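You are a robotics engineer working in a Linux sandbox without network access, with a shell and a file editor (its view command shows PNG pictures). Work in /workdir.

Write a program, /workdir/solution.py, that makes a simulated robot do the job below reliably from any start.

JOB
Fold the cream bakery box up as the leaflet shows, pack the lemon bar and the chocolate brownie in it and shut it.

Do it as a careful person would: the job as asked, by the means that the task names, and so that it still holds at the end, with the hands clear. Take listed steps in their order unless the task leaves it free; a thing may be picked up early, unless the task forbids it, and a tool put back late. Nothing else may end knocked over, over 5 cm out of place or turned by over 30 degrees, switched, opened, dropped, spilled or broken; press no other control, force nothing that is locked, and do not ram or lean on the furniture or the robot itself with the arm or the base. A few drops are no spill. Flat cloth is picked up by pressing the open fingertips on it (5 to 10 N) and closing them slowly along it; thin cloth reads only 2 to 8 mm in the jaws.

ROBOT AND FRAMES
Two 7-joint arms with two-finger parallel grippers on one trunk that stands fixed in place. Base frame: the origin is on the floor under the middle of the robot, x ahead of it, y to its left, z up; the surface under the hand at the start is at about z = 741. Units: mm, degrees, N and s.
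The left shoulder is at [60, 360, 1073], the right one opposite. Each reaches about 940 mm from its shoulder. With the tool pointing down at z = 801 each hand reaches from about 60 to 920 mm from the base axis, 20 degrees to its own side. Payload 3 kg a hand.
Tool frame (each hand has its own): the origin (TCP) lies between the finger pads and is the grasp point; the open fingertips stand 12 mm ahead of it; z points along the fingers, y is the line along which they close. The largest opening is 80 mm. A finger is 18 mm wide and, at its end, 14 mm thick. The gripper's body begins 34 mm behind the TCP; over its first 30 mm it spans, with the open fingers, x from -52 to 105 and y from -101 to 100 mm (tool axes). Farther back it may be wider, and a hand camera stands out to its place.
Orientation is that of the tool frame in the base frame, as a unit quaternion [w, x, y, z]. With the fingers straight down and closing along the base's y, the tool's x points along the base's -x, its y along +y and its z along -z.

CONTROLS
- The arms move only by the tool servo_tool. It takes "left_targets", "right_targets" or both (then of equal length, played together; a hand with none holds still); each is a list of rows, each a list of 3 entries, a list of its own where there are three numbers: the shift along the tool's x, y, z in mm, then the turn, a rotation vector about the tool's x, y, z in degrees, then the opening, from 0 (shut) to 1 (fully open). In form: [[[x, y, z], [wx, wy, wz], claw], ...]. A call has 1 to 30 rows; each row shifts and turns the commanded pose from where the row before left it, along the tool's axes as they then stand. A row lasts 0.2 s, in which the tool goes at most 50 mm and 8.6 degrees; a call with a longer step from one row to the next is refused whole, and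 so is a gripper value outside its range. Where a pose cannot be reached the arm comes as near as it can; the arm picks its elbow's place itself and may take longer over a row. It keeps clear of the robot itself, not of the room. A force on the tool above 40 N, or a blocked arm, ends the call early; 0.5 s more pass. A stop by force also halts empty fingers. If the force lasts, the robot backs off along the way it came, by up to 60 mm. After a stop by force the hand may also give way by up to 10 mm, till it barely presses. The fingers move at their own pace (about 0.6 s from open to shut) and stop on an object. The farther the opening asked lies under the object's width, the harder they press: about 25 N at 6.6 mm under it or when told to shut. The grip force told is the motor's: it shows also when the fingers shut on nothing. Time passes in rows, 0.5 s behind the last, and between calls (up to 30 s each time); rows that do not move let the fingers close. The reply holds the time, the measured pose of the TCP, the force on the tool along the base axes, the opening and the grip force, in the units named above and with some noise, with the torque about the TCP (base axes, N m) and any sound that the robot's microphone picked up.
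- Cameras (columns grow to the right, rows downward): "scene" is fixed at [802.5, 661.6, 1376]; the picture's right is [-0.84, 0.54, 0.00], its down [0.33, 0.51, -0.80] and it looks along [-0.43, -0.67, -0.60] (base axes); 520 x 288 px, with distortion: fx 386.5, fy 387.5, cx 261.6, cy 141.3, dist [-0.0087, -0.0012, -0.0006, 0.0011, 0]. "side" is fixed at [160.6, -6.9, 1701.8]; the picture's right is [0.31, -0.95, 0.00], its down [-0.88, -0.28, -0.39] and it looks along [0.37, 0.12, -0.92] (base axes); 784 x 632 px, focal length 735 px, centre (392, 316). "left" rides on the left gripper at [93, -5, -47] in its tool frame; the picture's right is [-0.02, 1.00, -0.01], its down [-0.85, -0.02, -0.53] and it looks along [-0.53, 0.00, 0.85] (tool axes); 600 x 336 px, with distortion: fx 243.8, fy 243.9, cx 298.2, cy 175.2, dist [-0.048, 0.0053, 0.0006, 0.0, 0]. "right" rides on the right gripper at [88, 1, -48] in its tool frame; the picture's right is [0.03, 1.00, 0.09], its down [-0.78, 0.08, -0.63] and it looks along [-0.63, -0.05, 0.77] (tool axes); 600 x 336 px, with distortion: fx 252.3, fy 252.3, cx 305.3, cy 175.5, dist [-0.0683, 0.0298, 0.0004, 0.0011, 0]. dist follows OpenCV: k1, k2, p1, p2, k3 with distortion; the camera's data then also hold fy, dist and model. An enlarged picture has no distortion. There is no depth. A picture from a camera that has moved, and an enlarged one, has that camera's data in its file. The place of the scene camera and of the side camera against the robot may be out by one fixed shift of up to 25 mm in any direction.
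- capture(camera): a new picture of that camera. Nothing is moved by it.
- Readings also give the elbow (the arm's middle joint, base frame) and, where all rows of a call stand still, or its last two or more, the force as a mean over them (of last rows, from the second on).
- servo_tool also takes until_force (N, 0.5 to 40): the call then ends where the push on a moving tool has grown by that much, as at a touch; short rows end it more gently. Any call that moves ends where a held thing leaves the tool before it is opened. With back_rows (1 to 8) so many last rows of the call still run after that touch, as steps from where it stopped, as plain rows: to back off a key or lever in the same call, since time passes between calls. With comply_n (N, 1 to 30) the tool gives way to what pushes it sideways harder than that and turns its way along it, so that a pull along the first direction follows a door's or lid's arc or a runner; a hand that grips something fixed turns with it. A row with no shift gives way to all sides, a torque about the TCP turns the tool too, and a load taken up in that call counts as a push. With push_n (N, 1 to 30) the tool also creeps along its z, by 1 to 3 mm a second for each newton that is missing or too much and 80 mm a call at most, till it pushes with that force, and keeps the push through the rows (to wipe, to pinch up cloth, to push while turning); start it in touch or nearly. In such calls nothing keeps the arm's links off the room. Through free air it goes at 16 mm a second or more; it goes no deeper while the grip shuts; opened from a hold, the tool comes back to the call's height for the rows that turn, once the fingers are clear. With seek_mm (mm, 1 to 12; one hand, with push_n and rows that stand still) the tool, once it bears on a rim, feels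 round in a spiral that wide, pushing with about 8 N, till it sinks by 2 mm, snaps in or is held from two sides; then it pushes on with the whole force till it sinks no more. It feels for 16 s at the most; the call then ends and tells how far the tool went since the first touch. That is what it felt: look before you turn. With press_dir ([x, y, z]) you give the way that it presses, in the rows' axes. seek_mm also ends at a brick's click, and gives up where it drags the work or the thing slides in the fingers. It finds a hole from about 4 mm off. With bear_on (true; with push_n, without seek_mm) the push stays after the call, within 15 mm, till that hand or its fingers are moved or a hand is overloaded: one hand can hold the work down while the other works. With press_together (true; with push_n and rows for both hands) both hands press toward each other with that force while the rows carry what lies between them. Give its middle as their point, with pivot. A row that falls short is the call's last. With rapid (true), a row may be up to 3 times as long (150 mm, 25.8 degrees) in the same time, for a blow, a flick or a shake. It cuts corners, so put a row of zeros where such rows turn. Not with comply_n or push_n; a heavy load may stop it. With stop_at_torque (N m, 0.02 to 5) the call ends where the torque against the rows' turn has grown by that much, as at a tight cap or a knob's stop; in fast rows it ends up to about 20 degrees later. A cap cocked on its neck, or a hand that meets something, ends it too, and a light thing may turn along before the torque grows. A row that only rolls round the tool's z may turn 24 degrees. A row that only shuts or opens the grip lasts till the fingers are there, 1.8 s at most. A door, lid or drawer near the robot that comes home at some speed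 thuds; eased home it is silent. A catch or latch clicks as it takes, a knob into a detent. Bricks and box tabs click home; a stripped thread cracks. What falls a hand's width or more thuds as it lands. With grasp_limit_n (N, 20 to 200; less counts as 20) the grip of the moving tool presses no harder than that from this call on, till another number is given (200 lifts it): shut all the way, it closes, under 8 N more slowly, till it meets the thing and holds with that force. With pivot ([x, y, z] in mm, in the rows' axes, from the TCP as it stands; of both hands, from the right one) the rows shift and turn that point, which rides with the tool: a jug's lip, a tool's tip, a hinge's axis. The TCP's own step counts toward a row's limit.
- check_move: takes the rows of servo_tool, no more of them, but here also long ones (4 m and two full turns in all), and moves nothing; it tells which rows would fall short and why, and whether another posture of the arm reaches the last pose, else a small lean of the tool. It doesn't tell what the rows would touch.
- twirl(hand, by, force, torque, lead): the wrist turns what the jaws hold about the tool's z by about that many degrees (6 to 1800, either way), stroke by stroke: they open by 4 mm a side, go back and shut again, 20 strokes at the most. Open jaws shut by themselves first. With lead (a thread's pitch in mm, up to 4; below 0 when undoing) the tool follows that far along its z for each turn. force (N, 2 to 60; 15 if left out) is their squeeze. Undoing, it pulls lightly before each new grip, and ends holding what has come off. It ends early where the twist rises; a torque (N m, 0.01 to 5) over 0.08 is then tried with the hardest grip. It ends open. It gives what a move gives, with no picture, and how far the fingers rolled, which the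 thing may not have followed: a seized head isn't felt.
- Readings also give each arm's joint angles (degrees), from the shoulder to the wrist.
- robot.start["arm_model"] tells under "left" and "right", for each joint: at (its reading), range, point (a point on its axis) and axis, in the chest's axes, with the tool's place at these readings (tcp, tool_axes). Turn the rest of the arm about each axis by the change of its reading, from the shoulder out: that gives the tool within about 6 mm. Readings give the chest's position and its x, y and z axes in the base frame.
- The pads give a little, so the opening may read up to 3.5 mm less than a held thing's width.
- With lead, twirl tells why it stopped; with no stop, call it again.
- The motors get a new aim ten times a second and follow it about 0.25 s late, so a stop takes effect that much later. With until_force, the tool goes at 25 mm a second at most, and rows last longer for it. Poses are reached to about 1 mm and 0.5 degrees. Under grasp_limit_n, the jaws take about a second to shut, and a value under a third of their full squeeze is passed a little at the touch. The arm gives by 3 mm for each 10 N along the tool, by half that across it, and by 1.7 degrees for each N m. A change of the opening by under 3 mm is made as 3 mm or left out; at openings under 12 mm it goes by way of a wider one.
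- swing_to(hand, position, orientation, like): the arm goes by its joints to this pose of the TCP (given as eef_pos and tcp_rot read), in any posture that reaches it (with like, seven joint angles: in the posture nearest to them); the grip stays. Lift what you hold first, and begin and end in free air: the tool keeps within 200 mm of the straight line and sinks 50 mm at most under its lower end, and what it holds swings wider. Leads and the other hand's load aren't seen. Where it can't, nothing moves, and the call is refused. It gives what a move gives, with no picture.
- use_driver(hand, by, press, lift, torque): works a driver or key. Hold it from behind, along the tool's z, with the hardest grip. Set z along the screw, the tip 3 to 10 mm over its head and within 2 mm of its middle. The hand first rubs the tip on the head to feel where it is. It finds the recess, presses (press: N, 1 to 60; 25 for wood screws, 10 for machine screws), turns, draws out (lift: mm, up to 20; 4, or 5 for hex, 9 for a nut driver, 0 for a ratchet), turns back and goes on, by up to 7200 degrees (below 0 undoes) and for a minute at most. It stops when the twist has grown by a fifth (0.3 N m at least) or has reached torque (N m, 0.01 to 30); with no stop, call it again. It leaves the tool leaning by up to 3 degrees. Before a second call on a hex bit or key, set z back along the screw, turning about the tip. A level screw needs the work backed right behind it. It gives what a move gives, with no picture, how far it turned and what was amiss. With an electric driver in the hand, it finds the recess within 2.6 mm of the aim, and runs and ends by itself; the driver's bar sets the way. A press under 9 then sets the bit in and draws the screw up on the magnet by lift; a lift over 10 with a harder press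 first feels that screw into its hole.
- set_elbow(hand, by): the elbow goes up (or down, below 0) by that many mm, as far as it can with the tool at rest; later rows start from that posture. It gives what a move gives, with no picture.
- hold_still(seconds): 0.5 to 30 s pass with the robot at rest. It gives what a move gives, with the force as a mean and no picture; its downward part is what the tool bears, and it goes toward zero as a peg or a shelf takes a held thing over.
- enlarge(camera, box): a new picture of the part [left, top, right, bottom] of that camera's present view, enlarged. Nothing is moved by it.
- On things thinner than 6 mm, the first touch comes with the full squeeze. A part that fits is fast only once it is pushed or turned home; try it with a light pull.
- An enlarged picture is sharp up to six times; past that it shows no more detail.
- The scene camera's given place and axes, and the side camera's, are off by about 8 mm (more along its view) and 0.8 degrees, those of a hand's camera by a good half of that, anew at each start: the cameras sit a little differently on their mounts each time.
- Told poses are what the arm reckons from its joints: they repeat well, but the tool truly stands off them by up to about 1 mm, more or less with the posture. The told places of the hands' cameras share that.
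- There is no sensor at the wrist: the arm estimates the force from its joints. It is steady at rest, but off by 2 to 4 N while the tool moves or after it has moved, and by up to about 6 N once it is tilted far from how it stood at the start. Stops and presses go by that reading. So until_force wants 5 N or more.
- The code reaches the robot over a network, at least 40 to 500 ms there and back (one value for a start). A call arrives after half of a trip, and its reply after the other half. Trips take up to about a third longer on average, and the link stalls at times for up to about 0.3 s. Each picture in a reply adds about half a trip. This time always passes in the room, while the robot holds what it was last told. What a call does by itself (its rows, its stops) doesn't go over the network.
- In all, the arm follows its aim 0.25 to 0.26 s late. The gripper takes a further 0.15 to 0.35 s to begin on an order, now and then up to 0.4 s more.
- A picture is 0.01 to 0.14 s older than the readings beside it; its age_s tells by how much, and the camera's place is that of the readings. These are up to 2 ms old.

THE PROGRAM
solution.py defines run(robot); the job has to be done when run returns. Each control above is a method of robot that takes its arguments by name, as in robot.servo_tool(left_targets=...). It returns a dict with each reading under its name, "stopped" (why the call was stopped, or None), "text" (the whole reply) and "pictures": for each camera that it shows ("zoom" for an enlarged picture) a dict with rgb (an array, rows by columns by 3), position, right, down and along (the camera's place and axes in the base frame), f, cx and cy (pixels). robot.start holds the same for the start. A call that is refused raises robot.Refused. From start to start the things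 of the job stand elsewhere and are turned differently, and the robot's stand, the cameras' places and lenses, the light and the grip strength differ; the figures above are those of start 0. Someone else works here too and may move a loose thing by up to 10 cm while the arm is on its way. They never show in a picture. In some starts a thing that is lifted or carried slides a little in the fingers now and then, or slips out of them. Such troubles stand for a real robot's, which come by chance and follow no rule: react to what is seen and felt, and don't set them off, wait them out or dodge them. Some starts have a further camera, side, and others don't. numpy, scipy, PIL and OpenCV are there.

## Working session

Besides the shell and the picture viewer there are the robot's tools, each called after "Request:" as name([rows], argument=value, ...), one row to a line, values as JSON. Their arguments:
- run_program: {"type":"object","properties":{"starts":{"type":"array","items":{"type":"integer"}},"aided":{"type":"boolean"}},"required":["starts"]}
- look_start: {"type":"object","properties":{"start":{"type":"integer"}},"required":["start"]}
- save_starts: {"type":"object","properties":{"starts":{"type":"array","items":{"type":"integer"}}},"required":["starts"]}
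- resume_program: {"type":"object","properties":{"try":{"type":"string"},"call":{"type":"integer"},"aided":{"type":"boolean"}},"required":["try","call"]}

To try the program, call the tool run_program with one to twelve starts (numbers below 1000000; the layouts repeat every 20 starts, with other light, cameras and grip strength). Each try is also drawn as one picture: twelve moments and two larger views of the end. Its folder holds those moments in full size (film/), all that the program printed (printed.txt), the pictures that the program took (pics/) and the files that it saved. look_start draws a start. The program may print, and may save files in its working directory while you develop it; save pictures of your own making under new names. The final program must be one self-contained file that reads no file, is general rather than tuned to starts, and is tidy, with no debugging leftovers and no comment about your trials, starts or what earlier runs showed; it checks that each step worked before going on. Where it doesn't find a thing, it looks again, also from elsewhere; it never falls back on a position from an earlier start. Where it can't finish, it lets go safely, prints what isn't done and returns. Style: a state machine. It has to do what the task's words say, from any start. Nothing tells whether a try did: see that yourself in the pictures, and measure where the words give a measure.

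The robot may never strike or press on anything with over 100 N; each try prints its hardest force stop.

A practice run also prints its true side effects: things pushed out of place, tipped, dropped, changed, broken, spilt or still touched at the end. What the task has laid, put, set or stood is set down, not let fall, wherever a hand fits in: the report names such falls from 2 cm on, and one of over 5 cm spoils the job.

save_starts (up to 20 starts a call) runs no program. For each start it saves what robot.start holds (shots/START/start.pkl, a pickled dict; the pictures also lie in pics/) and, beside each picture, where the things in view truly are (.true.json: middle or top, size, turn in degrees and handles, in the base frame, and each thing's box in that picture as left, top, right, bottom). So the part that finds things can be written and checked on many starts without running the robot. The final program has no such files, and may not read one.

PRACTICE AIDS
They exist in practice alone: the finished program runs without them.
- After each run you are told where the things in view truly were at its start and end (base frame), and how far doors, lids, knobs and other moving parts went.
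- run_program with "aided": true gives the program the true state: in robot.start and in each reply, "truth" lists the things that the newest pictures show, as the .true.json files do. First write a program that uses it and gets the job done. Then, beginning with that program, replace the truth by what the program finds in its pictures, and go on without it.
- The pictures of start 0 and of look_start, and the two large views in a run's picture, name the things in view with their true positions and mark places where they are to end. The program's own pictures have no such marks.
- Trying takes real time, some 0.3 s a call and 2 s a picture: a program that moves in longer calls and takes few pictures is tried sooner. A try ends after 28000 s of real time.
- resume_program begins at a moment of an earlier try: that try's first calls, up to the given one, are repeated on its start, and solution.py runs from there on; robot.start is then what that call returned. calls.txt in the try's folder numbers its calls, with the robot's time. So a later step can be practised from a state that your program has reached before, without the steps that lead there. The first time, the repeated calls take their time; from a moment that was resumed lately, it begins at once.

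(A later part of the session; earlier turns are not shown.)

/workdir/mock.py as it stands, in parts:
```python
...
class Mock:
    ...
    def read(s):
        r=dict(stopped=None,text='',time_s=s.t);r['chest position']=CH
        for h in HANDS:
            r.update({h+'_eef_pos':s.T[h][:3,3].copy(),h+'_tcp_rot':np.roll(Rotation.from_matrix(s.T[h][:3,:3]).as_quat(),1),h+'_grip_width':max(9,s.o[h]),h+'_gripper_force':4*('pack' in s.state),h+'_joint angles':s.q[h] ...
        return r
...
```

View /workdir/ends.png

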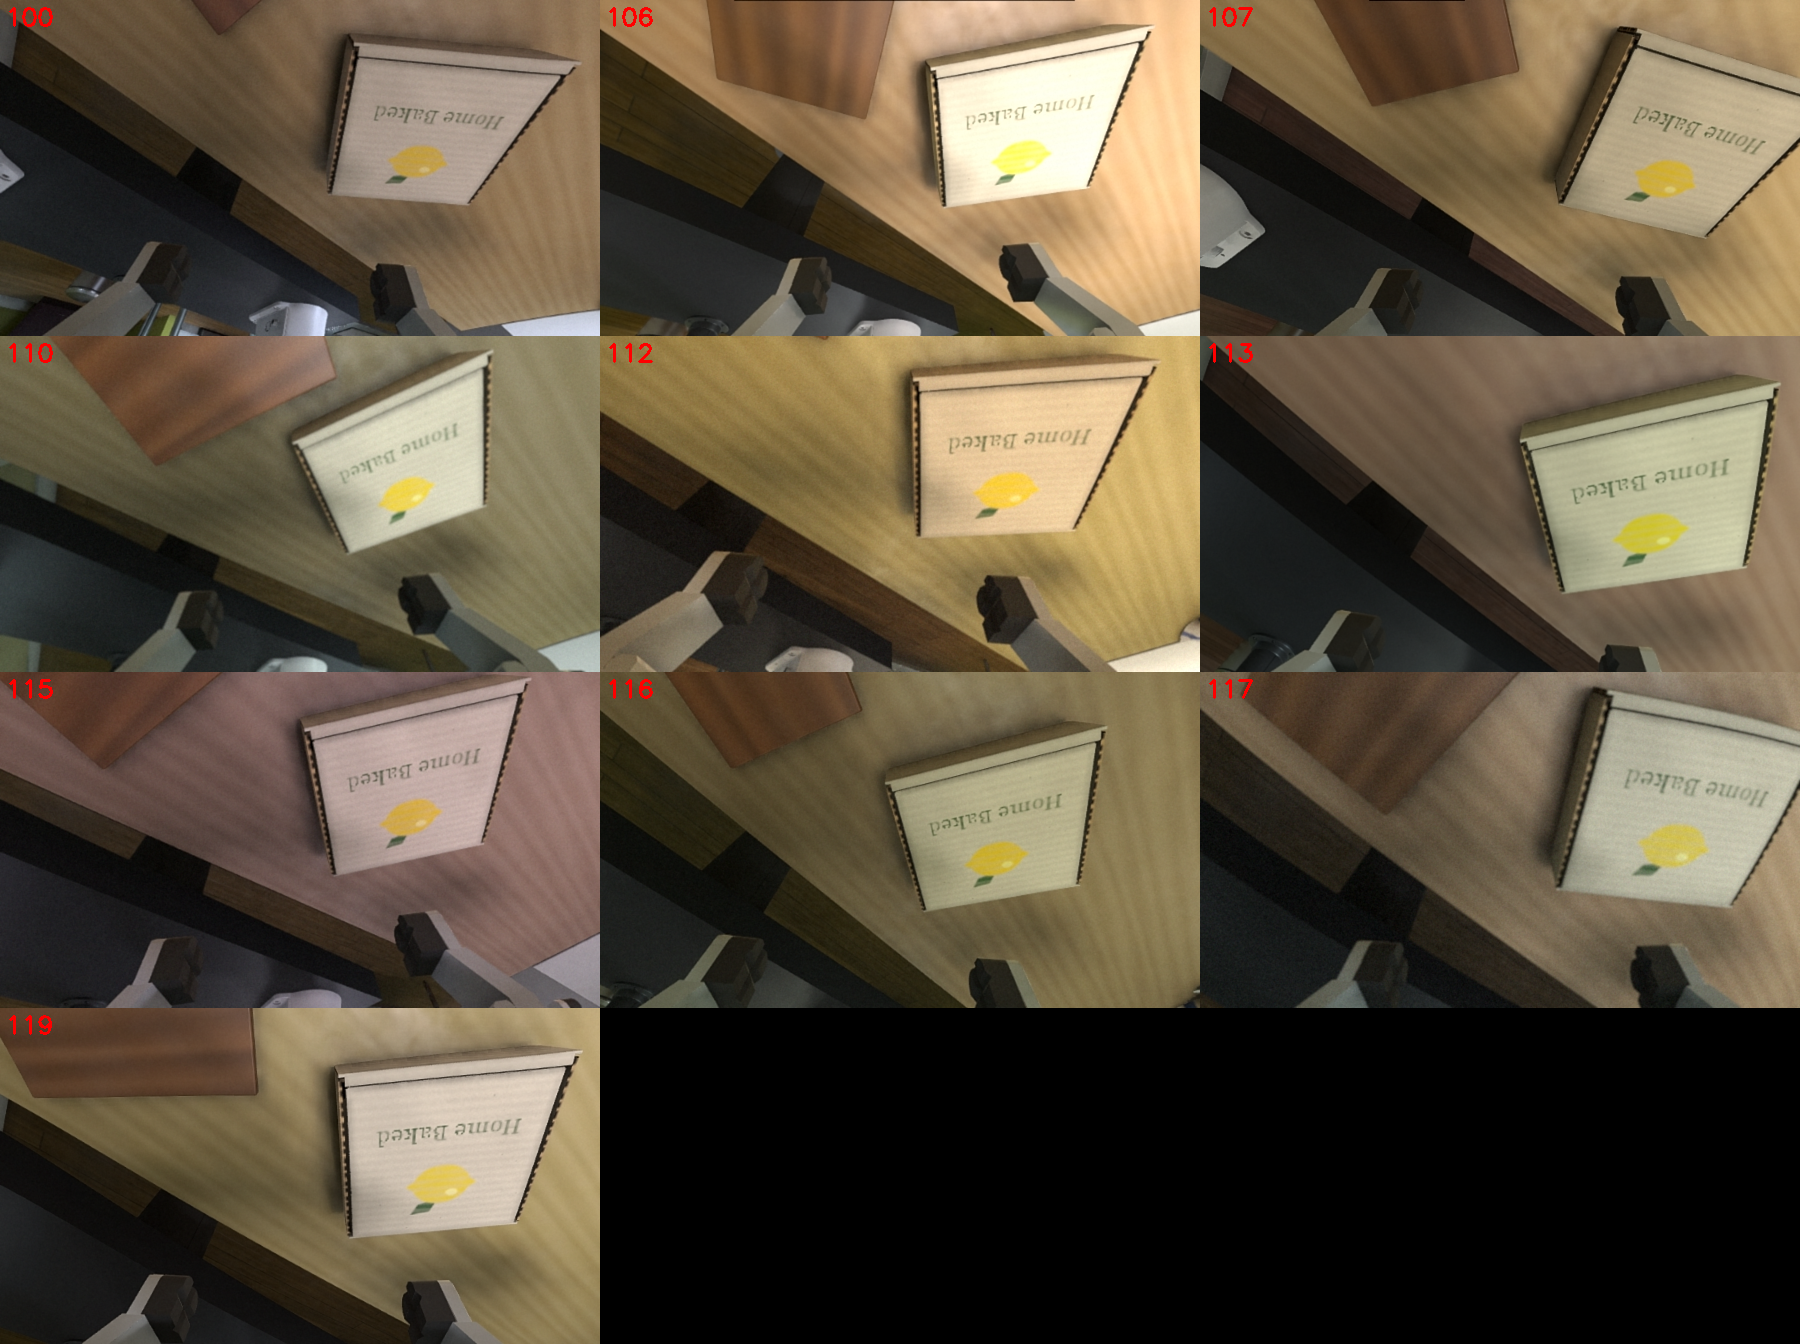

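View /workdir/o.png

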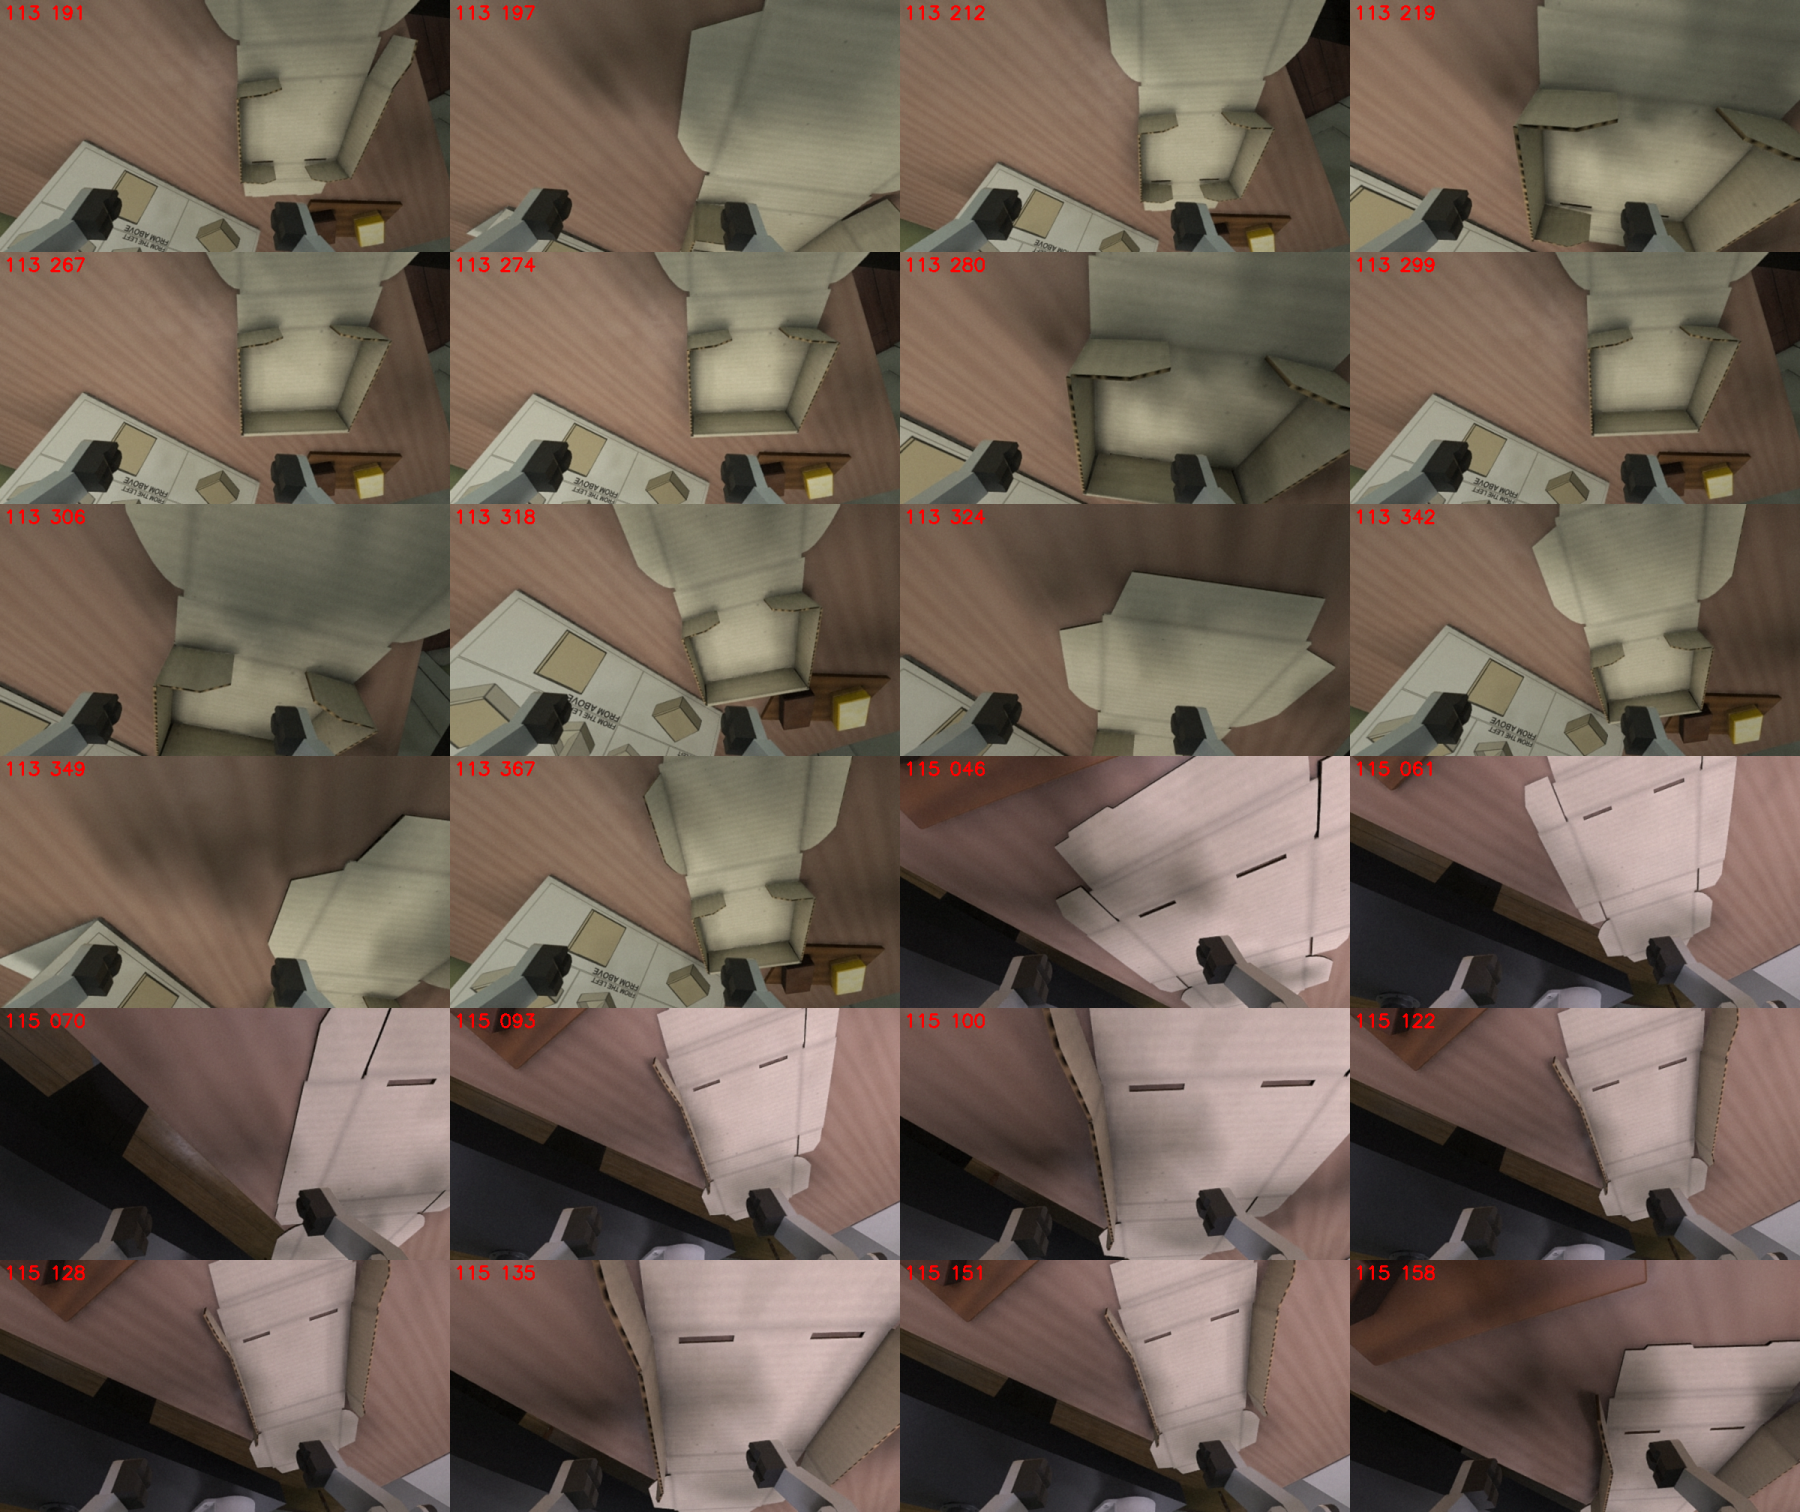

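Request:
run_program(starts=[121,122,123,124,125,128,129,131,134,138])

```text
start 121: the program ran to its end; ended at 906 s after 439 calls; force stops 0; side effects: none; picture: runs/093_start121/film.png
truly, at the start (base frame, mm): cream bakery box middle [601.0, -16.0, 749.0], turned 162.0 degrees; lemon bar middle [518.0, 229.0, 771.0], turned -4.0 degrees; cream bakery box inside top [600.0, -18.0, 750.0], turned 162.0 degrees; chocolate brownie middle [414.0, 250.0, 771.0], turned -78.0 degrees; serving board middle [471.0, 261.0, 752.0], turned -97.0 degrees; cream bakery box lid middle [542.0, -198.0, 749.0], turned to 0.0 degrees (shut 90.0, open 0.0); cream bakery box left lid wing middle [630.0, -229.0, 749.0], turned to 0.0 degrees (shut 90.0, open 0.0); cream bakery box back wall middle [571.0, -110.0, 749.0], turned to -0.0 degrees (shut 90.0, open 0.0); cream bakery box left back ear middle [669.0, -141.0, 749.0], turned to 0.0 degrees (shut 90.0, open 0.0); cream bakery box lid flap middle [515.0, -282.0, 749.0], turned to 0.0 degrees (shut 90.0, open 0.0); cream bakery box right front ear middle [534.0, 111.0, 749.0], turned to -0.0 degrees (shut 90.0, open 0.0); cream bakery box right lid wing middle [452.0, -172.0, 749.0], turned to 0.0 degrees (shut 90.0, open 0.0); cream bakery box inner wall middle [646.0, 124.0, 749.0], turned to 0.0 degrees (shut 90.0, open 0.0); cream bakery box right back ear middle [473.0, -77.0, 749.0], turned to 0.0 degrees (shut 90.0, open 0.0); cream bakery box wall top middle [639.0, 101.0, 749.0], turned to -0.0 degrees (shut 90.0, open 0.0); cream bakery box left side middle [699.0, -48.0, 749.0], turned to 0.0 degrees (shut 90.0, open 0.0)
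truly, at the end (base frame, mm): cream bakery box middle [570.0, -68.0, 749.0], turned 154.0 degrees; lemon bar middle [537.0, -55.0, 764.0], turned 64.0 degrees; cream bakery box inside top [569.0, -69.0, 750.0], turned 154.0 degrees; chocolate brownie middle [599.0, -85.0, 764.0], turned -116.0 degrees; serving board middle [471.0, 261.0, 752.0], turned -97.0 degrees
truly, parts that move: cream bakery box lid turns from 90 (shut) to 0 (open) degrees: 0 at the start, -0.5 to 90.2 on the way, 90.2 at the end; cream bakery box left lid wing turns from 90 (shut) to 0 (open) degrees: 0 at the start, 0 to 101.7 on the way, 87.4 at the end; cream bakery box back wall turns from 90 (shut) to 0 (open) degrees: -0 at the start, -0.9 to 90.6 on the way, 90.6 at the end; cream bakery box left back ear turns from 90 (shut) to 0 (open) degrees: 0 at the start, -27.9 to 162.8 on the way, 90 at the end; cream bakery box lid flap turns from 90 (shut) to 0 (open) degrees: 0 at the start, 0 to 161.9 on the way, 96.7 at the end; cream bakery box right front ear turns from 90 (shut) to 0 (open) degrees: -0 at the start, -27.9 to 162.1 on the way, 89.5 at the end; cream bakery box right lid wing turns from 90 (shut) to 0 (open) degrees: 0 at the start, 0 to 99.5 on the way, 87.3 at the end; cream bakery box inner wall turns from 90 (shut) to 0 (open) degrees: 0 at the start, 0 to 108.1 on the way, 93.8 at the end

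start 122: the program ran to its end; ended at 1144 s after 485 calls; force stops 0; side effects: brownie bar broken; picture: runs/093_start122/film.png
truly, at the start (base frame, mm): cream bakery box middle [545.0, 0.0, 743.0], turned -157.0 degrees; lemon bar middle [559.0, 285.0, 764.0], turned 97.0 degrees; cream bakery box inside top [545.0, -1.0, 744.0], turned -157.0 degrees; chocolate brownie middle [647.0, 271.0, 764.0], turned 80.0 degrees; cream bakery box right side middle [450.0, -40.0, 743.0], turned to 0.0 degrees (shut 90.0, open 0.0); cream bakery box right front ear middle [411.0, 53.0, 743.0], turned to -0.0 degrees (shut 90.0, open 0.0); cream bakery box right back ear middle [488.0, -130.0, 743.0], turned to 0.0 degrees (shut 90.0, open 0.0); cream bakery box front wall middle [507.0, 91.0, 743.0], turned to -0.0 degrees (shut 90.0, open 0.0); cream bakery box wall top middle [497.0, 114.0, 743.0], turned to -0.0 degrees (shut 90.0, open 0.0); cream bakery box back wall middle [583.0, -90.0, 743.0], turned to -0.0 degrees (shut 90.0, open 0.0); cream bakery box inner wall middle [487.0, 136.0, 743.0], turned to 0.0 degrees (shut 90.0, open 0.0); cream bakery box right lid wing middle [534.0, -215.0, 743.0], turned to 0.0 degrees (shut 90.0, open 0.0); serving board middle [595.0, 283.0, 746.0], turned -96.0 degrees; cream bakery box left side middle [640.0, 40.0, 743.0], turned to 0.0 degrees (shut 90.0, open 0.0); cream bakery box lid middle [619.0, -176.0, 743.0], turned to 0.0 degrees (shut 90.0, open 0.0); cream bakery box left front ear middle [601.0, 133.0, 743.0], turned to -0.0 degrees (shut 90.0, open 0.0)
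truly, at the end (base frame, mm): cream bakery box middle [550.0, -26.0, 743.0], turned 136.0 degrees; lemon bar middle [522.0, -4.0, 757.0], turned 46.0 degrees; cream bakery box inside top [549.0, -27.0, 744.0], turned 136.0 degrees; chocolate brownie middle [572.0, -51.0, 757.0], turned 46.0 degrees; serving board middle [595.0, 283.0, 746.0], turned -96.0 degrees
truly, parts that move: cream bakery box right side turns from 90 (shut) to 0 (open) degrees: 0 at the start, 0 to 145.8 on the way, 89.1 at the end; cream bakery box right front ear turns from 90 (shut) to 0 (open) degrees: -0 at the start, -27.6 to 163 on the way, 89.5 at the end; cream bakery box right back ear turns from 90 (shut) to 0 (open) degrees: 0 at the start, -27.5 to 164.1 on the way, 90 at the end; cream bakery box front wall turns from 90 (shut) to 0 (open) degrees: -0 at the start, -0.1 to 90.8 on the way, 89.3 at the end; cream bakery box wall top turns from 90 (shut) to 0 (open) degrees: -0 at the start, -0.1 to 98.1 on the way, 85.1 at the end; cream bakery box back wall turns from 90 (shut) to 0 (open) degrees: -0 at the start, -0.1 to 90.6 on the way, 90.6 at the end; cream bakery box inner wall turns from 90 (shut) to 0 (open) degrees: 0 at the start, 0 to 101.5 on the way, 93.9 at the end; cream bakery box right lid wing turns from 90 (shut) to 0 (open) degrees: 0 at the start, 0 to 98.4 on the way, 87.3 at the end

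start 123: the program ran to its end; ended at 965 s after 462 calls; force stops 0; side effects: none; picture: runs/093_start123/film.png
truly, at the start (base frame, mm): cream bakery box middle [494.0, -135.0, 738.0], turned -163.0 degrees; lemon bar middle [453.0, 141.0, 759.0], turned 85.0 degrees; cream bakery box inside top [495.0, -137.0, 740.0], turned -163.0 degrees; chocolate brownie middle [527.0, 157.0, 759.0], turned 102.0 degrees; serving board middle [493.0, 158.0, 742.0], turned -83.0 degrees; cream bakery box right back ear middle [425.0, -259.0, 738.0], turned to 0.0 degrees (shut 90.0, open 0.0); cream bakery box right lid wing middle [463.0, -348.0, 738.0], turned to 0.0 degrees (shut 90.0, open 0.0); cream bakery box back wall middle [523.0, -229.0, 738.0], turned to -0.0 degrees (shut 90.0, open 0.0); cream bakery box lid middle [551.0, -318.0, 738.0], turned to 0.0 degrees (shut 90.0, open 0.0); cream bakery box right side middle [396.0, -166.0, 738.0], turned to 0.0 degrees (shut 90.0, open 0.0); cream bakery box lid flap middle [577.0, -402.0, 738.0], turned to 0.0 degrees (shut 90.0, open 0.0); cream bakery box left back ear middle [621.0, -198.0, 738.0], turned to 0.0 degrees (shut 90.0, open 0.0); cream bakery box left lid wing middle [641.0, -293.0, 738.0], turned to 0.0 degrees (shut 90.0, open 0.0); cream bakery box left front ear middle [563.0, -9.0, 738.0], turned to -0.0 degrees (shut 90.0, open 0.0); cream bakery box left side middle [593.0, -105.0, 738.0], turned to 0.0 degrees (shut 90.0, open 0.0); cream bakery box inner wall middle [450.0, 6.0, 738.0], turned to 0.0 degrees (shut 90.0, open 0.0)
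truly, at the end (base frame, mm): cream bakery box middle [483.0, -85.0, 738.0], turned 146.0 degrees; lemon bar middle [452.0, -70.0, 752.0], turned 55.0 degrees; cream bakery box inside top [482.0, -86.0, 740.0], turned 146.0 degrees; chocolate brownie middle [509.0, -107.0, 752.0], turned 56.0 degrees; cream bakery box left back ear middle [489.0, -178.0, 760.0], turned to 90.0 degrees (shut 90.0, open 0.0); cream bakery box back wall middle [439.0, -148.0, 760.0], turned to 90.6 degrees (shut 90.0, open 0.0)
truly, parts that move: cream bakery box right back ear turns from 90 (shut) to 0 (open) degrees: 0 at the start, -27.9 to 162.3 on the way, 90 at the end; cream bakery box right lid wing turns from 90 (shut) to 0 (open) degrees: 0 at the start, 0 to 98.7 on the way, 87.3 at the end; cream bakery box back wall turns from 90 (shut) to 0 (open) degrees: -0 at the start, -0.3 to 90.6 on the way, 90.6 at the end; cream bakery box lid turns from 90 (shut) to 0 (open) degrees: 0 at the start, -0.2 to 90.2 on the way, 90.2 at the end; cream bakery box right side turns from 90 (shut) to 0 (open) degrees: 0 at the start, 0 to 146.4 on the way, 89.1 at the end; cream bakery box lid flap turns from 90 (shut) to 0 (open) degrees: 0 at the start, 0 to 162.7 on the way, 97.2 at the end; cream bakery box left back ear turns from 90 (shut) to 0 (open) degrees: 0 at the start, -32.3 to 161.2 on the way, 90 at the end; cream bakery box left lid wing turns from 90 (shut) to 0 (open) degrees: 0 at the start, 0 to 104.2 on the way, 87.3 at the end

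start 124: the program ran to its end; ended at 963 s after 476 calls; force stops 0; side effects: none; picture: runs/093_start124/film.png
truly, at the start (base frame, mm): cream bakery box middle [657.0, -197.0, 734.0], turned -168.0 degrees; lemon bar middle [627.0, 179.0, 756.0], turned -96.0 degrees; cream bakery box inside top [658.0, -199.0, 735.0], turned -168.0 degrees; chocolate brownie middle [561.0, 142.0, 756.0], turned 98.0 degrees; cream bakery box right back ear middle [577.0, -314.0, 734.0], turned to 0.0 degrees (shut 90.0, open 0.0); cream bakery box right lid wing middle [607.0, -406.0, 734.0], turned to 0.0 degrees (shut 90.0, open 0.0); cream bakery box back wall middle [678.0, -293.0, 734.0], turned to -0.0 degrees (shut 90.0, open 0.0); serving board middle [591.0, 163.0, 737.0], turned -49.0 degrees; cream bakery box right side middle [556.0, -219.0, 734.0], turned to 0.0 degrees (shut 90.0, open 0.0); cream bakery box lid middle [698.0, -384.0, 734.0], turned to 0.0 degrees (shut 90.0, open 0.0); cream bakery box lid flap middle [717.0, -470.0, 734.0], turned to 0.0 degrees (shut 90.0, open 0.0); cream bakery box left back ear middle [778.0, -270.0, 734.0], turned to 0.0 degrees (shut 90.0, open 0.0); cream bakery box left lid wing middle [790.0, -367.0, 734.0], turned to 0.0 degrees (shut 90.0, open 0.0); cream bakery box right front ear middle [535.0, -121.0, 734.0], turned to -0.0 degrees (shut 90.0, open 0.0); cream bakery box left side middle [758.0, -175.0, 734.0], turned to 0.0 degrees (shut 90.0, open 0.0); cream bakery box front wall middle [636.0, -101.0, 734.0], turned to -0.0 degrees (shut 90.0, open 0.0)
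truly, at the end (base frame, mm): cream bakery box middle [649.0, -60.0, 734.0], turned 127.0 degrees; lemon bar middle [625.0, -34.0, 749.0], turned -143.0 degrees; cream bakery box inside top [648.0, -61.0, 735.0], turned 127.0 degrees; chocolate brownie middle [667.0, -88.0, 749.0], turned 37.0 degrees
truly, parts that move: cream bakery box right back ear turns from 90 (shut) to 0 (open) degrees: 0 at the start, -21.8 to 162.7 on the way, 90 at the end; cream bakery box right lid wing turns from 90 (shut) to 0 (open) degrees: 0 at the start, 0 to 94.8 on the way, 87.3 at the end; cream bakery box back wall turns from 90 (shut) to 0 (open) degrees: -0 at the start, -0.6 to 90.6 on the way, 90.6 at the end; cream bakery box right side turns from 90 (shut) to 0 (open) degrees: 0 at the start, 0 to 143.7 on the way, 89.1 at the end; cream bakery box lid turns from 90 (shut) to 0 (open) degrees: 0 at the start, -0.9 to 90.3 on the way, 90.3 at the end; cream bakery box lid flap turns from 90 (shut) to 0 (open) degrees: 0 at the start, 0 to 161.2 on the way, 96.3 at the end; cream bakery box left back ear turns from 90 (shut) to 0 (open) degrees: 0 at the start, -24.9 to 162.1 on the way, 90 at the end; cream bakery box left lid wing turns from 90 (shut) to 0 (open) degrees: 0 at the start, 0 to 103.3 on the way, 87.3 at the end

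start 125: the program ran to its end; ended at 1027 s after 519 calls; force stops 1, the hardest at 40 N; side effects: none; picture: runs/093_start125/film.png
truly, at the start (base frame, mm): cream bakery box middle [442.0, -194.0, 747.0], turned 146.0 degrees; lemon bar middle [543.0, 98.0, 770.0], turned 2.0 degrees; cream bakery box inside top [441.0, -196.0, 749.0], turned 146.0 degrees; chocolate brownie middle [447.0, 92.0, 770.0], turned 99.0 degrees; serving board middle [501.0, 83.0, 751.0], turned -85.0 degrees; bakery box leaflet middle [780.0, -269.0, 878.0], turned -96.0 degrees; cream bakery box left side middle [527.0, -252.0, 747.0], turned to 0.0 degrees (shut 90.0, open 0.0); cream bakery box left back ear middle [473.0, -333.0, 747.0], turned to 0.0 degrees (shut 90.0, open 0.0); cream bakery box left front ear middle [583.0, -168.0, 747.0], turned to -0.0 degrees (shut 90.0, open 0.0); cream bakery box inner wall middle [524.0, -72.0, 747.0], turned to 0.0 degrees (shut 90.0, open 0.0); cream bakery box back wall middle [387.0, -276.0, 747.0], turned to -0.0 degrees (shut 90.0, open 0.0); cream bakery box left lid wing middle [411.0, -408.0, 747.0], turned to 0.0 degrees (shut 90.0, open 0.0); cream bakery box front wall middle [496.0, -113.0, 747.0], turned to -0.0 degrees (shut 90.0, open 0.0); cream bakery box wall top middle [510.0, -92.0, 747.0], turned to 0.0 degrees (shut 90.0, open 0.0); cream bakery box lid middle [335.0, -353.0, 747.0], turned to 0.0 degrees (shut 90.0, open 0.0); cream bakery box right front ear middle [412.0, -54.0, 747.0], turned to -0.0 degrees (shut 90.0, open 0.0)
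truly, at the end (base frame, mm): cream bakery box middle [464.0, -137.0, 747.0], turned 154.0 degrees; lemon bar middle [432.0, -124.0, 763.0], turned 65.0 degrees; cream bakery box inside top [464.0, -138.0, 749.0], turned 154.0 degrees; chocolate brownie middle [494.0, -154.0, 763.0], turned 65.0 degrees; cream bakery box left back ear middle [484.0, -227.0, 769.0], turned to 90.0 degrees (shut 90.0, open 0.0); cream bakery box back wall middle [431.0, -205.0, 769.0], turned to 90.6 degrees (shut 90.0, open 0.0); cream bakery box right back ear middle [381.0, -178.0, 769.0], turned to 90.0 degrees (shut 90.0, open 0.0); cream bakery box lid middle [462.0, -141.0, 789.0], turned to 90.6 degrees (shut 90.0, open 0.0); cream bakery box left lid wing middle [534.0, -172.0, 773.0], turned to 87.4 degrees (shut 90.0, open 0.0); cream bakery box left side middle [538.0, -172.0, 769.0], turned to 89.5 degrees (shut 90.0, open 0.0)
truly, parts that move: cream bakery box left side turns from 90 (shut) to 0 (open) degrees: 0 at the start, 0 to 147.6 on the way, 89.5 at the end; cream bakery box left back ear turns from 90 (shut) to 0 (open) degrees: 0 at the start, -32.4 to 163.5 on the way, 90 at the end; cream bakery box left front ear turns from 90 (shut) to 0 (open) degrees: -0 at the start, -32.5 to 162.8 on the way, 89.5 at the end; cream bakery box inner wall turns from 90 (shut) to 0 (open) degrees: 0 at the start, 0 to 109.6 on the way, 93.9 at the end; cream bakery box back wall turns from 90 (shut) to 0 (open) degrees: -0 at the start, -0.1 to 90.6 on the way, 90.6 at the end; cream bakery box left lid wing turns from 90 (shut) to 0 (open) degrees: 0 at the start, 0 to 103.4 on the way, 87.4 at the end; cream bakery box front wall turns from 90 (shut) to 0 (open)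 degrees: -0 at the start, -0.1 to 90.9 on the way, 89.3 at the end; cream bakery box wall top turns from 90 (shut) to 0 (open) degrees: 0 at the start, -0.2 to 95.7 on the way, 85.1 at the end

start 128: the program ran to its end; ended at 980 s after 442 calls; force stops 0; side effects: none; picture: runs/093_start128/film.png
truly, at the start (base frame, mm): cream bakery box middle [671.0, -143.0, 744.0], turned -163.0 degrees; lemon bar middle [623.0, 113.0, 767.0], turned -167.0 degrees; cream bakery box inside top [671.0, -144.0, 745.0], turned -163.0 degrees; chocolate brownie middle [530.0, 163.0, 767.0], turned -124.0 degrees; cream bakery box right back ear middle [601.0, -266.0, 744.0], turned to 0.0 degrees (shut 90.0, open 0.0); cream bakery box right lid wing middle [639.0, -356.0, 744.0], turned to 0.0 degrees (shut 90.0, open 0.0); cream bakery box back wall middle [700.0, -237.0, 744.0], turned to -0.0 degrees (shut 90.0, open 0.0); cream bakery box lid middle [727.0, -326.0, 744.0], turned to 0.0 degrees (shut 90.0, open 0.0); cream bakery box right side middle [572.0, -173.0, 744.0], turned to 0.0 degrees (shut 90.0, open 0.0); cream bakery box lid flap middle [753.0, -410.0, 744.0], turned to 0.0 degrees (shut 90.0, open 0.0); cream bakery box left lid wing middle [817.0, -301.0, 744.0], turned to 0.0 degrees (shut 90.0, open 0.0); cream bakery box left back ear middle [798.0, -206.0, 744.0], turned to 0.0 degrees (shut 90.0, open 0.0); serving board middle [587.0, 141.0, 748.0], turned -107.0 degrees; cream bakery box left side middle [770.0, -112.0, 744.0], turned to 0.0 degrees (shut 90.0, open 0.0); cream bakery box right front ear middle [543.0, -77.0, 744.0], turned to -0.0 degrees (shut 90.0, open 0.0); cream bakery box front wall middle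 [642.0, -49.0, 744.0], turned to -0.0 degrees (shut 90.0, open 0.0)
truly, at the end (base frame, mm): cream bakery box middle [634.0, -97.0, 744.0], turned 134.0 degrees; lemon bar middle [608.0, -75.0, 760.0], turned -137.0 degrees; cream bakery box inside top [632.0, -98.0, 745.0], turned 134.0 degrees; chocolate brownie middle [656.0, -124.0, 760.0], turned -137.0 degrees
truly, parts that move: cream bakery box right back ear turns from 90 (shut) to 0 (open) degrees: 0 at the start, -25.2 to 162.3 on the way, 90 at the end; cream bakery box right lid wing turns from 90 (shut) to 0 (open) degrees: 0 at the start, 0 to 99.1 on the way, 87.3 at the end; cream bakery box back wall turns from 90 (shut) to 0 (open) degrees: -0 at the start, -0.1 to 90.6 on the way, 90.6 at the end; cream bakery box lid turns from 90 (shut) to 0 (open) degrees: 0 at the start, -0.1 to 90.3 on the way, 90.3 at the end; cream bakery box right side turns from 90 (shut) to 0 (open) degrees: 0 at the start, 0 to 145 on the way, 89.1 at the end; cream bakery box lid flap turns from 90 (shut) to 0 (open) degrees: 0 at the start, 0 to 160.4 on the way, 95.8 at the end; cream bakery box left lid wing turns from 90 (shut) to 0 (open) degrees: 0 at the start, 0 to 101.9 on the way, 87.3 at the end; cream bakery box left back ear turns from 90 (shut) to 0 (open) degrees: 0 at the start, -26.9 to 164 on the way, 90 at the end

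start 129: the program ran to its end; ended at 949 s after 460 calls; force stops 0; side effects: none; picture: runs/093_start129/film.png
truly, at the start (base frame, mm): cream bakery box middle [473.0, -159.0, 751.0], turned 177.0 degrees; lemon bar middle [546.0, 210.0, 772.0], turned -58.0 degrees; cream bakery box inside top [473.0, -160.0, 752.0], turned 177.0 degrees; chocolate brownie middle [587.0, 124.0, 772.0], turned -146.0 degrees; serving board middle [570.0, 170.0, 754.0], turned -148.0 degrees; cream bakery box left back ear middle [570.0, -262.0, 751.0], turned to 0.0 degrees (shut 90.0, open 0.0); cream bakery box left side middle [576.0, -164.0, 751.0], turned to 0.0 degrees (shut 90.0, open 0.0); bakery box leaflet middle [840.0, -198.0, 882.0], turned -80.0 degrees; cream bakery box back wall middle [468.0, -257.0, 751.0], turned to -0.0 degrees (shut 90.0, open 0.0); cream bakery box left lid wing middle [556.0, -357.0, 751.0], turned to 0.0 degrees (shut 90.0, open 0.0); cream bakery box left front ear middle [581.0, -64.0, 751.0], turned to -0.0 degrees (shut 90.0, open 0.0); cream bakery box lid middle [463.0, -350.0, 751.0], turned to -0.0 degrees (shut 90.0, open 0.0); cream bakery box front wall middle [478.0, -61.0, 751.0], turned to -0.0 degrees (shut 90.0, open 0.0); cream bakery box wall top middle [479.0, -36.0, 751.0], turned to -0.0 degrees (shut 90.0, open 0.0); cream bakery box inner wall middle [480.0, -11.0, 751.0], turned to 0.0 degrees (shut 90.0, open 0.0); cream bakery box right back ear middle [365.0, -251.0, 751.0], turned to 0.0 degrees (shut 90.0, open 0.0)
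truly, at the end (base frame, mm): cream bakery box middle [542.0, -94.0, 751.0], turned 134.0 degrees; lemon bar middle [517.0, -71.0, 766.0], turned -136.0 degrees; cream bakery box inside top [541.0, -95.0, 752.0], turned 134.0 degrees; chocolate brownie middle [563.0, -120.0, 766.0], turned -137.0 degrees; cream bakery box left back ear middle [530.0, -186.0, 773.0], turned to 90.0 degrees (shut 90.0, open 0.0); cream bakery box back wall middle [488.0, -147.0, 773.0], turned to 90.6 degrees (shut 90.0, open 0.0)
truly, parts that move: cream bakery box left back ear turns from 90 (shut) to 0 (open) degrees: 0 at the start, -28.3 to 166.7 on the way, 90 at the end; cream bakery box left side turns from 90 (shut) to 0 (open) degrees: 0 at the start, 0 to 146.6 on the way, 89.1 at the end; cream bakery box back wall turns from 90 (shut) to 0 (open) degrees: -0 at the start, -0.1 to 90.6 on the way, 90.6 at the end; cream bakery box left lid wing turns from 90 (shut) to 0 (open) degrees: 0 at the start, 0 to 104.7 on the way, 87.3 at the end; cream bakery box left front ear turns from 90 (shut) to 0 (open) degrees: -0 at the start, -28.3 to 165.5 on the way, 89.5 at the end; cream bakery box lid turns from 90 (shut) to 0 (open) degrees: -0 at the start, -0.5 to 90.3 on the way, 90.3 at the end; cream bakery box front wall turns from 90 (shut) to 0 (open) degrees: -0 at the start, -0.1 to 90.8 on the way, 89.3 at the end; cream bakery box wall top turns from 90 (shut) to 0 (open) degrees: -0 at the start, -0.2 to 98.5 on the way, 85.1 at the end

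start 131: the program ran to its end; ended at 1012 s after 496 calls; force stops 0; side effects: none; picture: runs/093_start131/film.png
truly, at the start (base frame, mm): cream bakery box middle [431.0, -256.0, 742.0], turned 170.0 degrees; lemon bar middle [377.0, 27.0, 763.0], turned -87.0 degrees; cream bakery box inside top [431.0, -258.0, 743.0], turned 170.0 degrees; chocolate brownie middle [489.0, 34.0, 763.0], turned -120.0 degrees; cream bakery box left back ear middle [514.0, -371.0, 742.0], turned to 0.0 degrees (shut 90.0, open 0.0); cream bakery box left side middle [533.0, -275.0, 742.0], turned to 0.0 degrees (shut 90.0, open 0.0); serving board middle [434.0, 47.0, 745.0], turned -86.0 degrees; cream bakery box left lid wing middle [488.0, -464.0, 742.0], turned to 0.0 degrees (shut 90.0, open 0.0); bakery box leaflet middle [778.0, -271.0, 873.0], turned -84.0 degrees; cream bakery box back wall middle [413.0, -353.0, 742.0], turned to -0.0 degrees (shut 90.0, open 0.0); cream bakery box left front ear middle [551.0, -176.0, 742.0], turned to -0.0 degrees (shut 90.0, open 0.0); cream bakery box lid middle [396.0, -444.0, 742.0], turned to 0.0 degrees (shut 90.0, open 0.0); cream bakery box front wall middle [449.0, -160.0, 742.0], turned to -0.0 degrees (shut 90.0, open 0.0); cream bakery box inner wall middle [458.0, -111.0, 742.0], turned to 0.0 degrees (shut 90.0, open 0.0); cream bakery box wall top middle [453.0, -135.0, 742.0], turned to -0.0 degrees (shut 90.0, open 0.0); cream bakery box right back ear middle [312.0, -333.0, 742.0], turned to 0.0 degrees (shut 90.0, open 0.0)
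truly, at the end (base frame, mm): cream bakery box middle [445.0, -185.0, 742.0], turned 159.0 degrees; lemon bar middle [476.0, -200.0, 756.0], turned -110.0 degrees; cream bakery box inside top [444.0, -186.0, 743.0], turned 159.0 degrees; chocolate brownie middle [412.0, -177.0, 756.0], turned -111.0 degrees; cream bakery box left back ear middle [473.0, -273.0, 763.0], turned to 90.0 degrees (shut 90.0, open 0.0); cream bakery box back wall middle [418.0, -256.0, 763.0], turned to 90.6 degrees (shut 90.0, open 0.0); cream bakery box right back ear middle [365.0, -233.0, 763.0], turned to 90.0 degrees (shut 90.0, open 0.0); cream bakery box lid middle [443.0, -189.0, 784.0], turned to 90.3 degrees (shut 90.0, open 0.0); cream bakery box left lid wing middle [517.0, -214.0, 767.0], turned to 87.3 degrees (shut 90.0, open 0.0); cream bakery box left side middle [521.0, -213.0, 763.0], turned to 89.1 degrees (shut 90.0, open 0.0); cream bakery box right lid wing middle [371.0, -159.0, 767.0], turned to 87.3 degrees (shut 90.0, open 0.0); cream bakery box right side middle [368.0, -156.0, 763.0], turned to 89.1 degrees (shut 90.0, open 0.0); cream bakery box wall top middle [471.0, -116.0, 785.0], turned to 84.1 degrees (shut 90.0, open 0.0)
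truly, parts that move: cream bakery box left back ear turns from 90 (shut) to 0 (open) degrees: 0 at the start, -28.1 to 162 on the way, 90 at the end; cream bakery box left side turns from 90 (shut) to 0 (open) degrees: 0 at the start, 0 to 146.6 on the way, 89.1 at the end; cream bakery box left lid wing turns from 90 (shut) to 0 (open) degrees: 0 at the start, 0 to 102.9 on the way, 87.3 at the end; cream bakery box back wall turns from 90 (shut) to 0 (open) degrees: -0 at the start, -0.1 to 90.6 on the way, 90.6 at the end; cream bakery box left front ear turns from 90 (shut) to 0 (open) degrees: -0 at the start, -28.1 to 162.1 on the way, 89.5 at the end; cream bakery box lid turns from 90 (shut) to 0 (open) degrees: 0 at the start, -0.1 to 90.3 on the way, 90.3 at the end; cream bakery box front wall turns from 90 (shut) to 0 (open) degrees: -0 at the start, -0 to 90.8 on the way, 89.3 at the end; cream bakery box inner wall turns from 90 (shut) to 0 (open) degrees: 0 at the start, 0 to 108.3 on the way, 94.9 at the end

start 134: the program ran to its end; ended at 1033 s after 451 calls; force stops 0; side effects: none; picture: runs/093_start134/film.png
truly, at the start (base frame, mm): cream bakery box middle [610.0, -189.0, 741.0], turned 127.0 degrees; lemon bar middle [567.0, 184.0, 762.0], turned 26.0 degrees; cream bakery box inside top [609.0, -190.0, 742.0], turned 127.0 degrees; chocolate brownie middle [598.0, 77.0, 762.0], turned 40.0 degrees; cream bakery box left back ear middle [594.0, -330.0, 741.0], turned to 0.0 degrees (shut 90.0, open 0.0); cream bakery box left lid wing middle [512.0, -380.0, 741.0], turned to 0.0 degrees (shut 90.0, open 0.0); cream bakery box back wall middle [532.0, -248.0, 741.0], turned to -0.0 degrees (shut 90.0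, open 0.0); cream bakery box left side middle [673.0, -272.0, 741.0], turned to 0.0 degrees (shut 90.0, open 0.0); cream bakery box lid middle [458.0, -304.0, 741.0], turned to 0.0 degrees (shut 90.0, open 0.0); cream bakery box lid flap middle [387.0, -358.0, 741.0], turned to 0.0 degrees (shut 90.0, open 0.0); cream bakery box right back ear middle [471.0, -166.0, 741.0], turned to 0.0 degrees (shut 90.0, open 0.0); cream bakery box right lid wing middle [399.0, -232.0, 741.0], turned to 0.0 degrees (shut 90.0, open 0.0); serving board middle [591.0, 113.0, 744.0], turned 24.0 degrees; cream bakery box left front ear middle [753.0, -211.0, 741.0], turned to -0.0 degrees (shut 90.0, open 0.0); cream bakery box right side middle [548.0, -107.0, 741.0], turned to 0.0 degrees (shut 90.0, open 0.0); cream bakery box front wall middle [689.0, -130.0, 741.0], turned to -0.0 degrees (shut 90.0, open 0.0)
truly, at the end (base frame, mm): cream bakery box middle [583.0, -141.0, 741.0], turned 149.0 degrees; lemon bar middle [610.0, -161.0, 755.0], turned 59.0 degrees; cream bakery box inside top [582.0, -143.0, 742.0], turned 149.0 degrees; chocolate brownie middle [551.0, -127.0, 755.0], turned 59.0 degrees; cream bakery box back wall middle [544.0, -207.0, 762.0], turned to 90.6 degrees (shut 90.0, open 0.0); cream bakery box left back ear middle [595.0, -234.0, 762.0], turned to 90.0 degrees (shut 90.0, open 0.0); cream bakery box right back ear middle [496.0, -175.0, 762.0], turned to 90.0 degrees (shut 90.0, open 0.0)
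truly, parts that move: cream bakery box left back ear turns from 90 (shut) to 0 (open) degrees: 0 at the start, -26.6 to 163.4 on the way, 90 at the end; cream bakery box left lid wing turns from 90 (shut) to 0 (open) degrees: 0 at the start, 0 to 105.2 on the way, 87.3 at the end; cream bakery box back wall turns from 90 (shut) to 0 (open) degrees: -0 at the start, -0.1 to 90.6 on the way, 90.6 at the end; cream bakery box left side turns from 90 (shut) to 0 (open) degrees: 0 at the start, 0 to 145.5 on the way, 89.1 at the end; cream bakery box lid turns from 90 (shut) to 0 (open) degrees: 0 at the start, -0.8 to 90.2 on the way, 90.2 at the end; cream bakery box lid flap turns from 90 (shut) to 0 (open) degrees: 0 at the start, 0 to 160.6 on the way, 96 at the end; cream bakery box right back ear turns from 90 (shut) to 0 (open) degrees: 0 at the start, -27.1 to 162.1 on the way, 90 at the end; cream bakery box right lid wing turns from 90 (shut) to 0 (open) degrees: 0 at the start, 0 to 97.9 on the way, 87.3 at the end

start 138: the program ran to its end; ended at 1106 s after 454 calls; force stops 0; side effects: none; picture: runs/093_start138/film.png
truly, at the start (base frame, mm): cream bakery box middle [696.0, -218.0, 751.0], turned 178.0 degrees; lemon bar middle [623.0, 95.0, 773.0], turned 91.0 degrees; cream bakery box inside top [695.0, -219.0, 753.0], turned 178.0 degrees; chocolate brownie middle [539.0, 145.0, 773.0], turned -134.0 degrees; cream bakery box right side middle [592.0, -214.0, 751.0], turned to 0.0 degrees (shut 90.0, open 0.0); cream bakery box right back ear middle [589.0, -312.0, 751.0], turned to 0.0 degrees (shut 90.0, open 0.0); cream bakery box right front ear middle [596.0, -114.0, 751.0], turned to -0.0 degrees (shut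 90.0, open 0.0); cream bakery box right lid wing middle [596.0, -408.0, 751.0], turned to 0.0 degrees (shut 90.0, open 0.0); serving board middle [575.0, 121.0, 755.0], turned 70.0 degrees; cream bakery box back wall middle [692.0, -316.0, 751.0], turned to -0.0 degrees (shut 90.0, open 0.0); cream bakery box front wall middle [699.0, -119.0, 751.0], turned to -0.0 degrees (shut 90.0, open 0.0); cream bakery box lid middle [689.0, -409.0, 751.0], turned to 0.0 degrees (shut 90.0, open 0.0); cream bakery box wall top middle [700.0, -94.0, 751.0], turned to -0.0 degrees (shut 90.0, open 0.0); cream bakery box inner wall middle [700.0, -70.0, 751.0], turned to 0.0 degrees (shut 90.0, open 0.0); cream bakery box left side middle [799.0, -221.0, 751.0], turned to 0.0 degrees (shut 90.0, open 0.0); cream bakery box left back ear middle [795.0, -319.0, 751.0], turned to 0.0 degrees (shut 90.0, open 0.0)
truly, at the end (base frame, mm): cream bakery box middle [604.0, -113.0, 751.0], turned 136.0 degrees; lemon bar middle [577.0, -91.0, 767.0], turned 46.0 degrees; cream bakery box inside top [603.0, -114.0, 753.0], turned 136.0 degrees; chocolate brownie middle [627.0, -138.0, 767.0], turned -134.0 degrees; cream bakery box left back ear middle [595.0, -205.0, 773.0], turned to 90.0 degrees (shut 90.0, open 0.0); cream bakery box back wall middle [551.0, -168.0, 773.0], turned to 90.6 degrees (shut 90.0, open 0.0)
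truly, parts that move: cream bakery box right side turns from 90 (shut) to 0 (open) degrees: 0 at the start, 0 to 145.7 on the way, 89.1 at the end; cream bakery box right back ear turns from 90 (shut) to 0 (open) degrees: 0 at the start, -27.1 to 162.3 on the way, 90 at the end; cream bakery box right front ear turns from 90 (shut) to 0 (open) degrees: -0 at the start, -27.1 to 164.9 on the way, 89.5 at the end; cream bakery box right lid wing turns from 90 (shut) to 0 (open) degrees: 0 at the start, 0 to 98.6 on the way, 87.3 at the end; cream bakery box back wall turns from 90 (shut) to 0 (open) degrees: -0 at the start, -0.1 to 90.6 on the way, 90.6 at the end; cream bakery box front wall turns from 90 (shut) to 0 (open) degrees: -0 at the start, -0 to 91 on the way, 89.3 at the end; cream bakery box lid turns from 90 (shut) to 0 (open) degrees: 0 at the start, -1 to 90.4 on the way, 90.4 at the end; cream bakery box wall top turns from 90 (shut) to 0 (open) degrees: -0 at the start, -0.2 to 98.1 on the way, 83.6 at the end
```

```bash
cd /workdir && python3 - <<'E'
import cv2,numpy as np,glob,re
S=(121,122,123,124,125,128,129,131,134,138)
ims=[]
for s in S:
    im=cv2.imread(sorted(glob.glob(f'runs/093_start{s}/pics/*_left.png'))[-1]); cv2.putText(im,str(s),(5,30),0,1,(0,0,255),2)
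    ims.append(cv2.resize(im,None,fx=.6,fy=.6,interpolation=cv2.INTER_AREA))
ims+=[np.zeros_like(ims[0])]*2
cv2.imwrite('ends.png',np.vstack([np.hstack(ims[i:i+4]) for i in range(0,12,4)]))
for d in sorted(glob.glob('runs/09[23]_*')):
    seq=''.join({'servo_tool':'s','hold_still':'h'}.get(l.split()[3],'x') for l in open(d+'/calls.txt'))
    print(d[-3:],[(m.start()+3,len(m[0])//11) for m in re.finditer('(shsh{8})+',seq)],open(d+'/printed.txt').read().strip())
E
```

```text
100 [(332, 1), (370, 1)] 
106 [(324, 1), (361, 1)] 
107 [(312, 2), (361, 1)] 
110 [(328, 1), (366, 1)] 
112 [(309, 1), (346, 2)] 
113 [(399, 2), (448, 2)] Could not lock the front wall: the tabs are not in their slots.
115 [(368, 2), (417, 1)] Could not fold the far side: the side does not stand.
116 [(333, 1), (371, 1)] 
117 [(329, 2), (377, 1)] 
119 [(331, 1), (369, 1)] 
121 [(307, 1), (344, 2)] 
122 [(330, 1), (368, 4)] 
123 [(334, 2), (383, 1)] 
124 [(344, 2), (393, 1)] 
125 [(375, 2), (423, 2)] 
128 [(312, 1), (349, 2)] 
129 [(332, 1), (370, 2)] 
131 [(363, 2), (413, 1)] 
134 [(330, 1), (368, 1)] 
138 [(334, 1), (371, 1)] 
```

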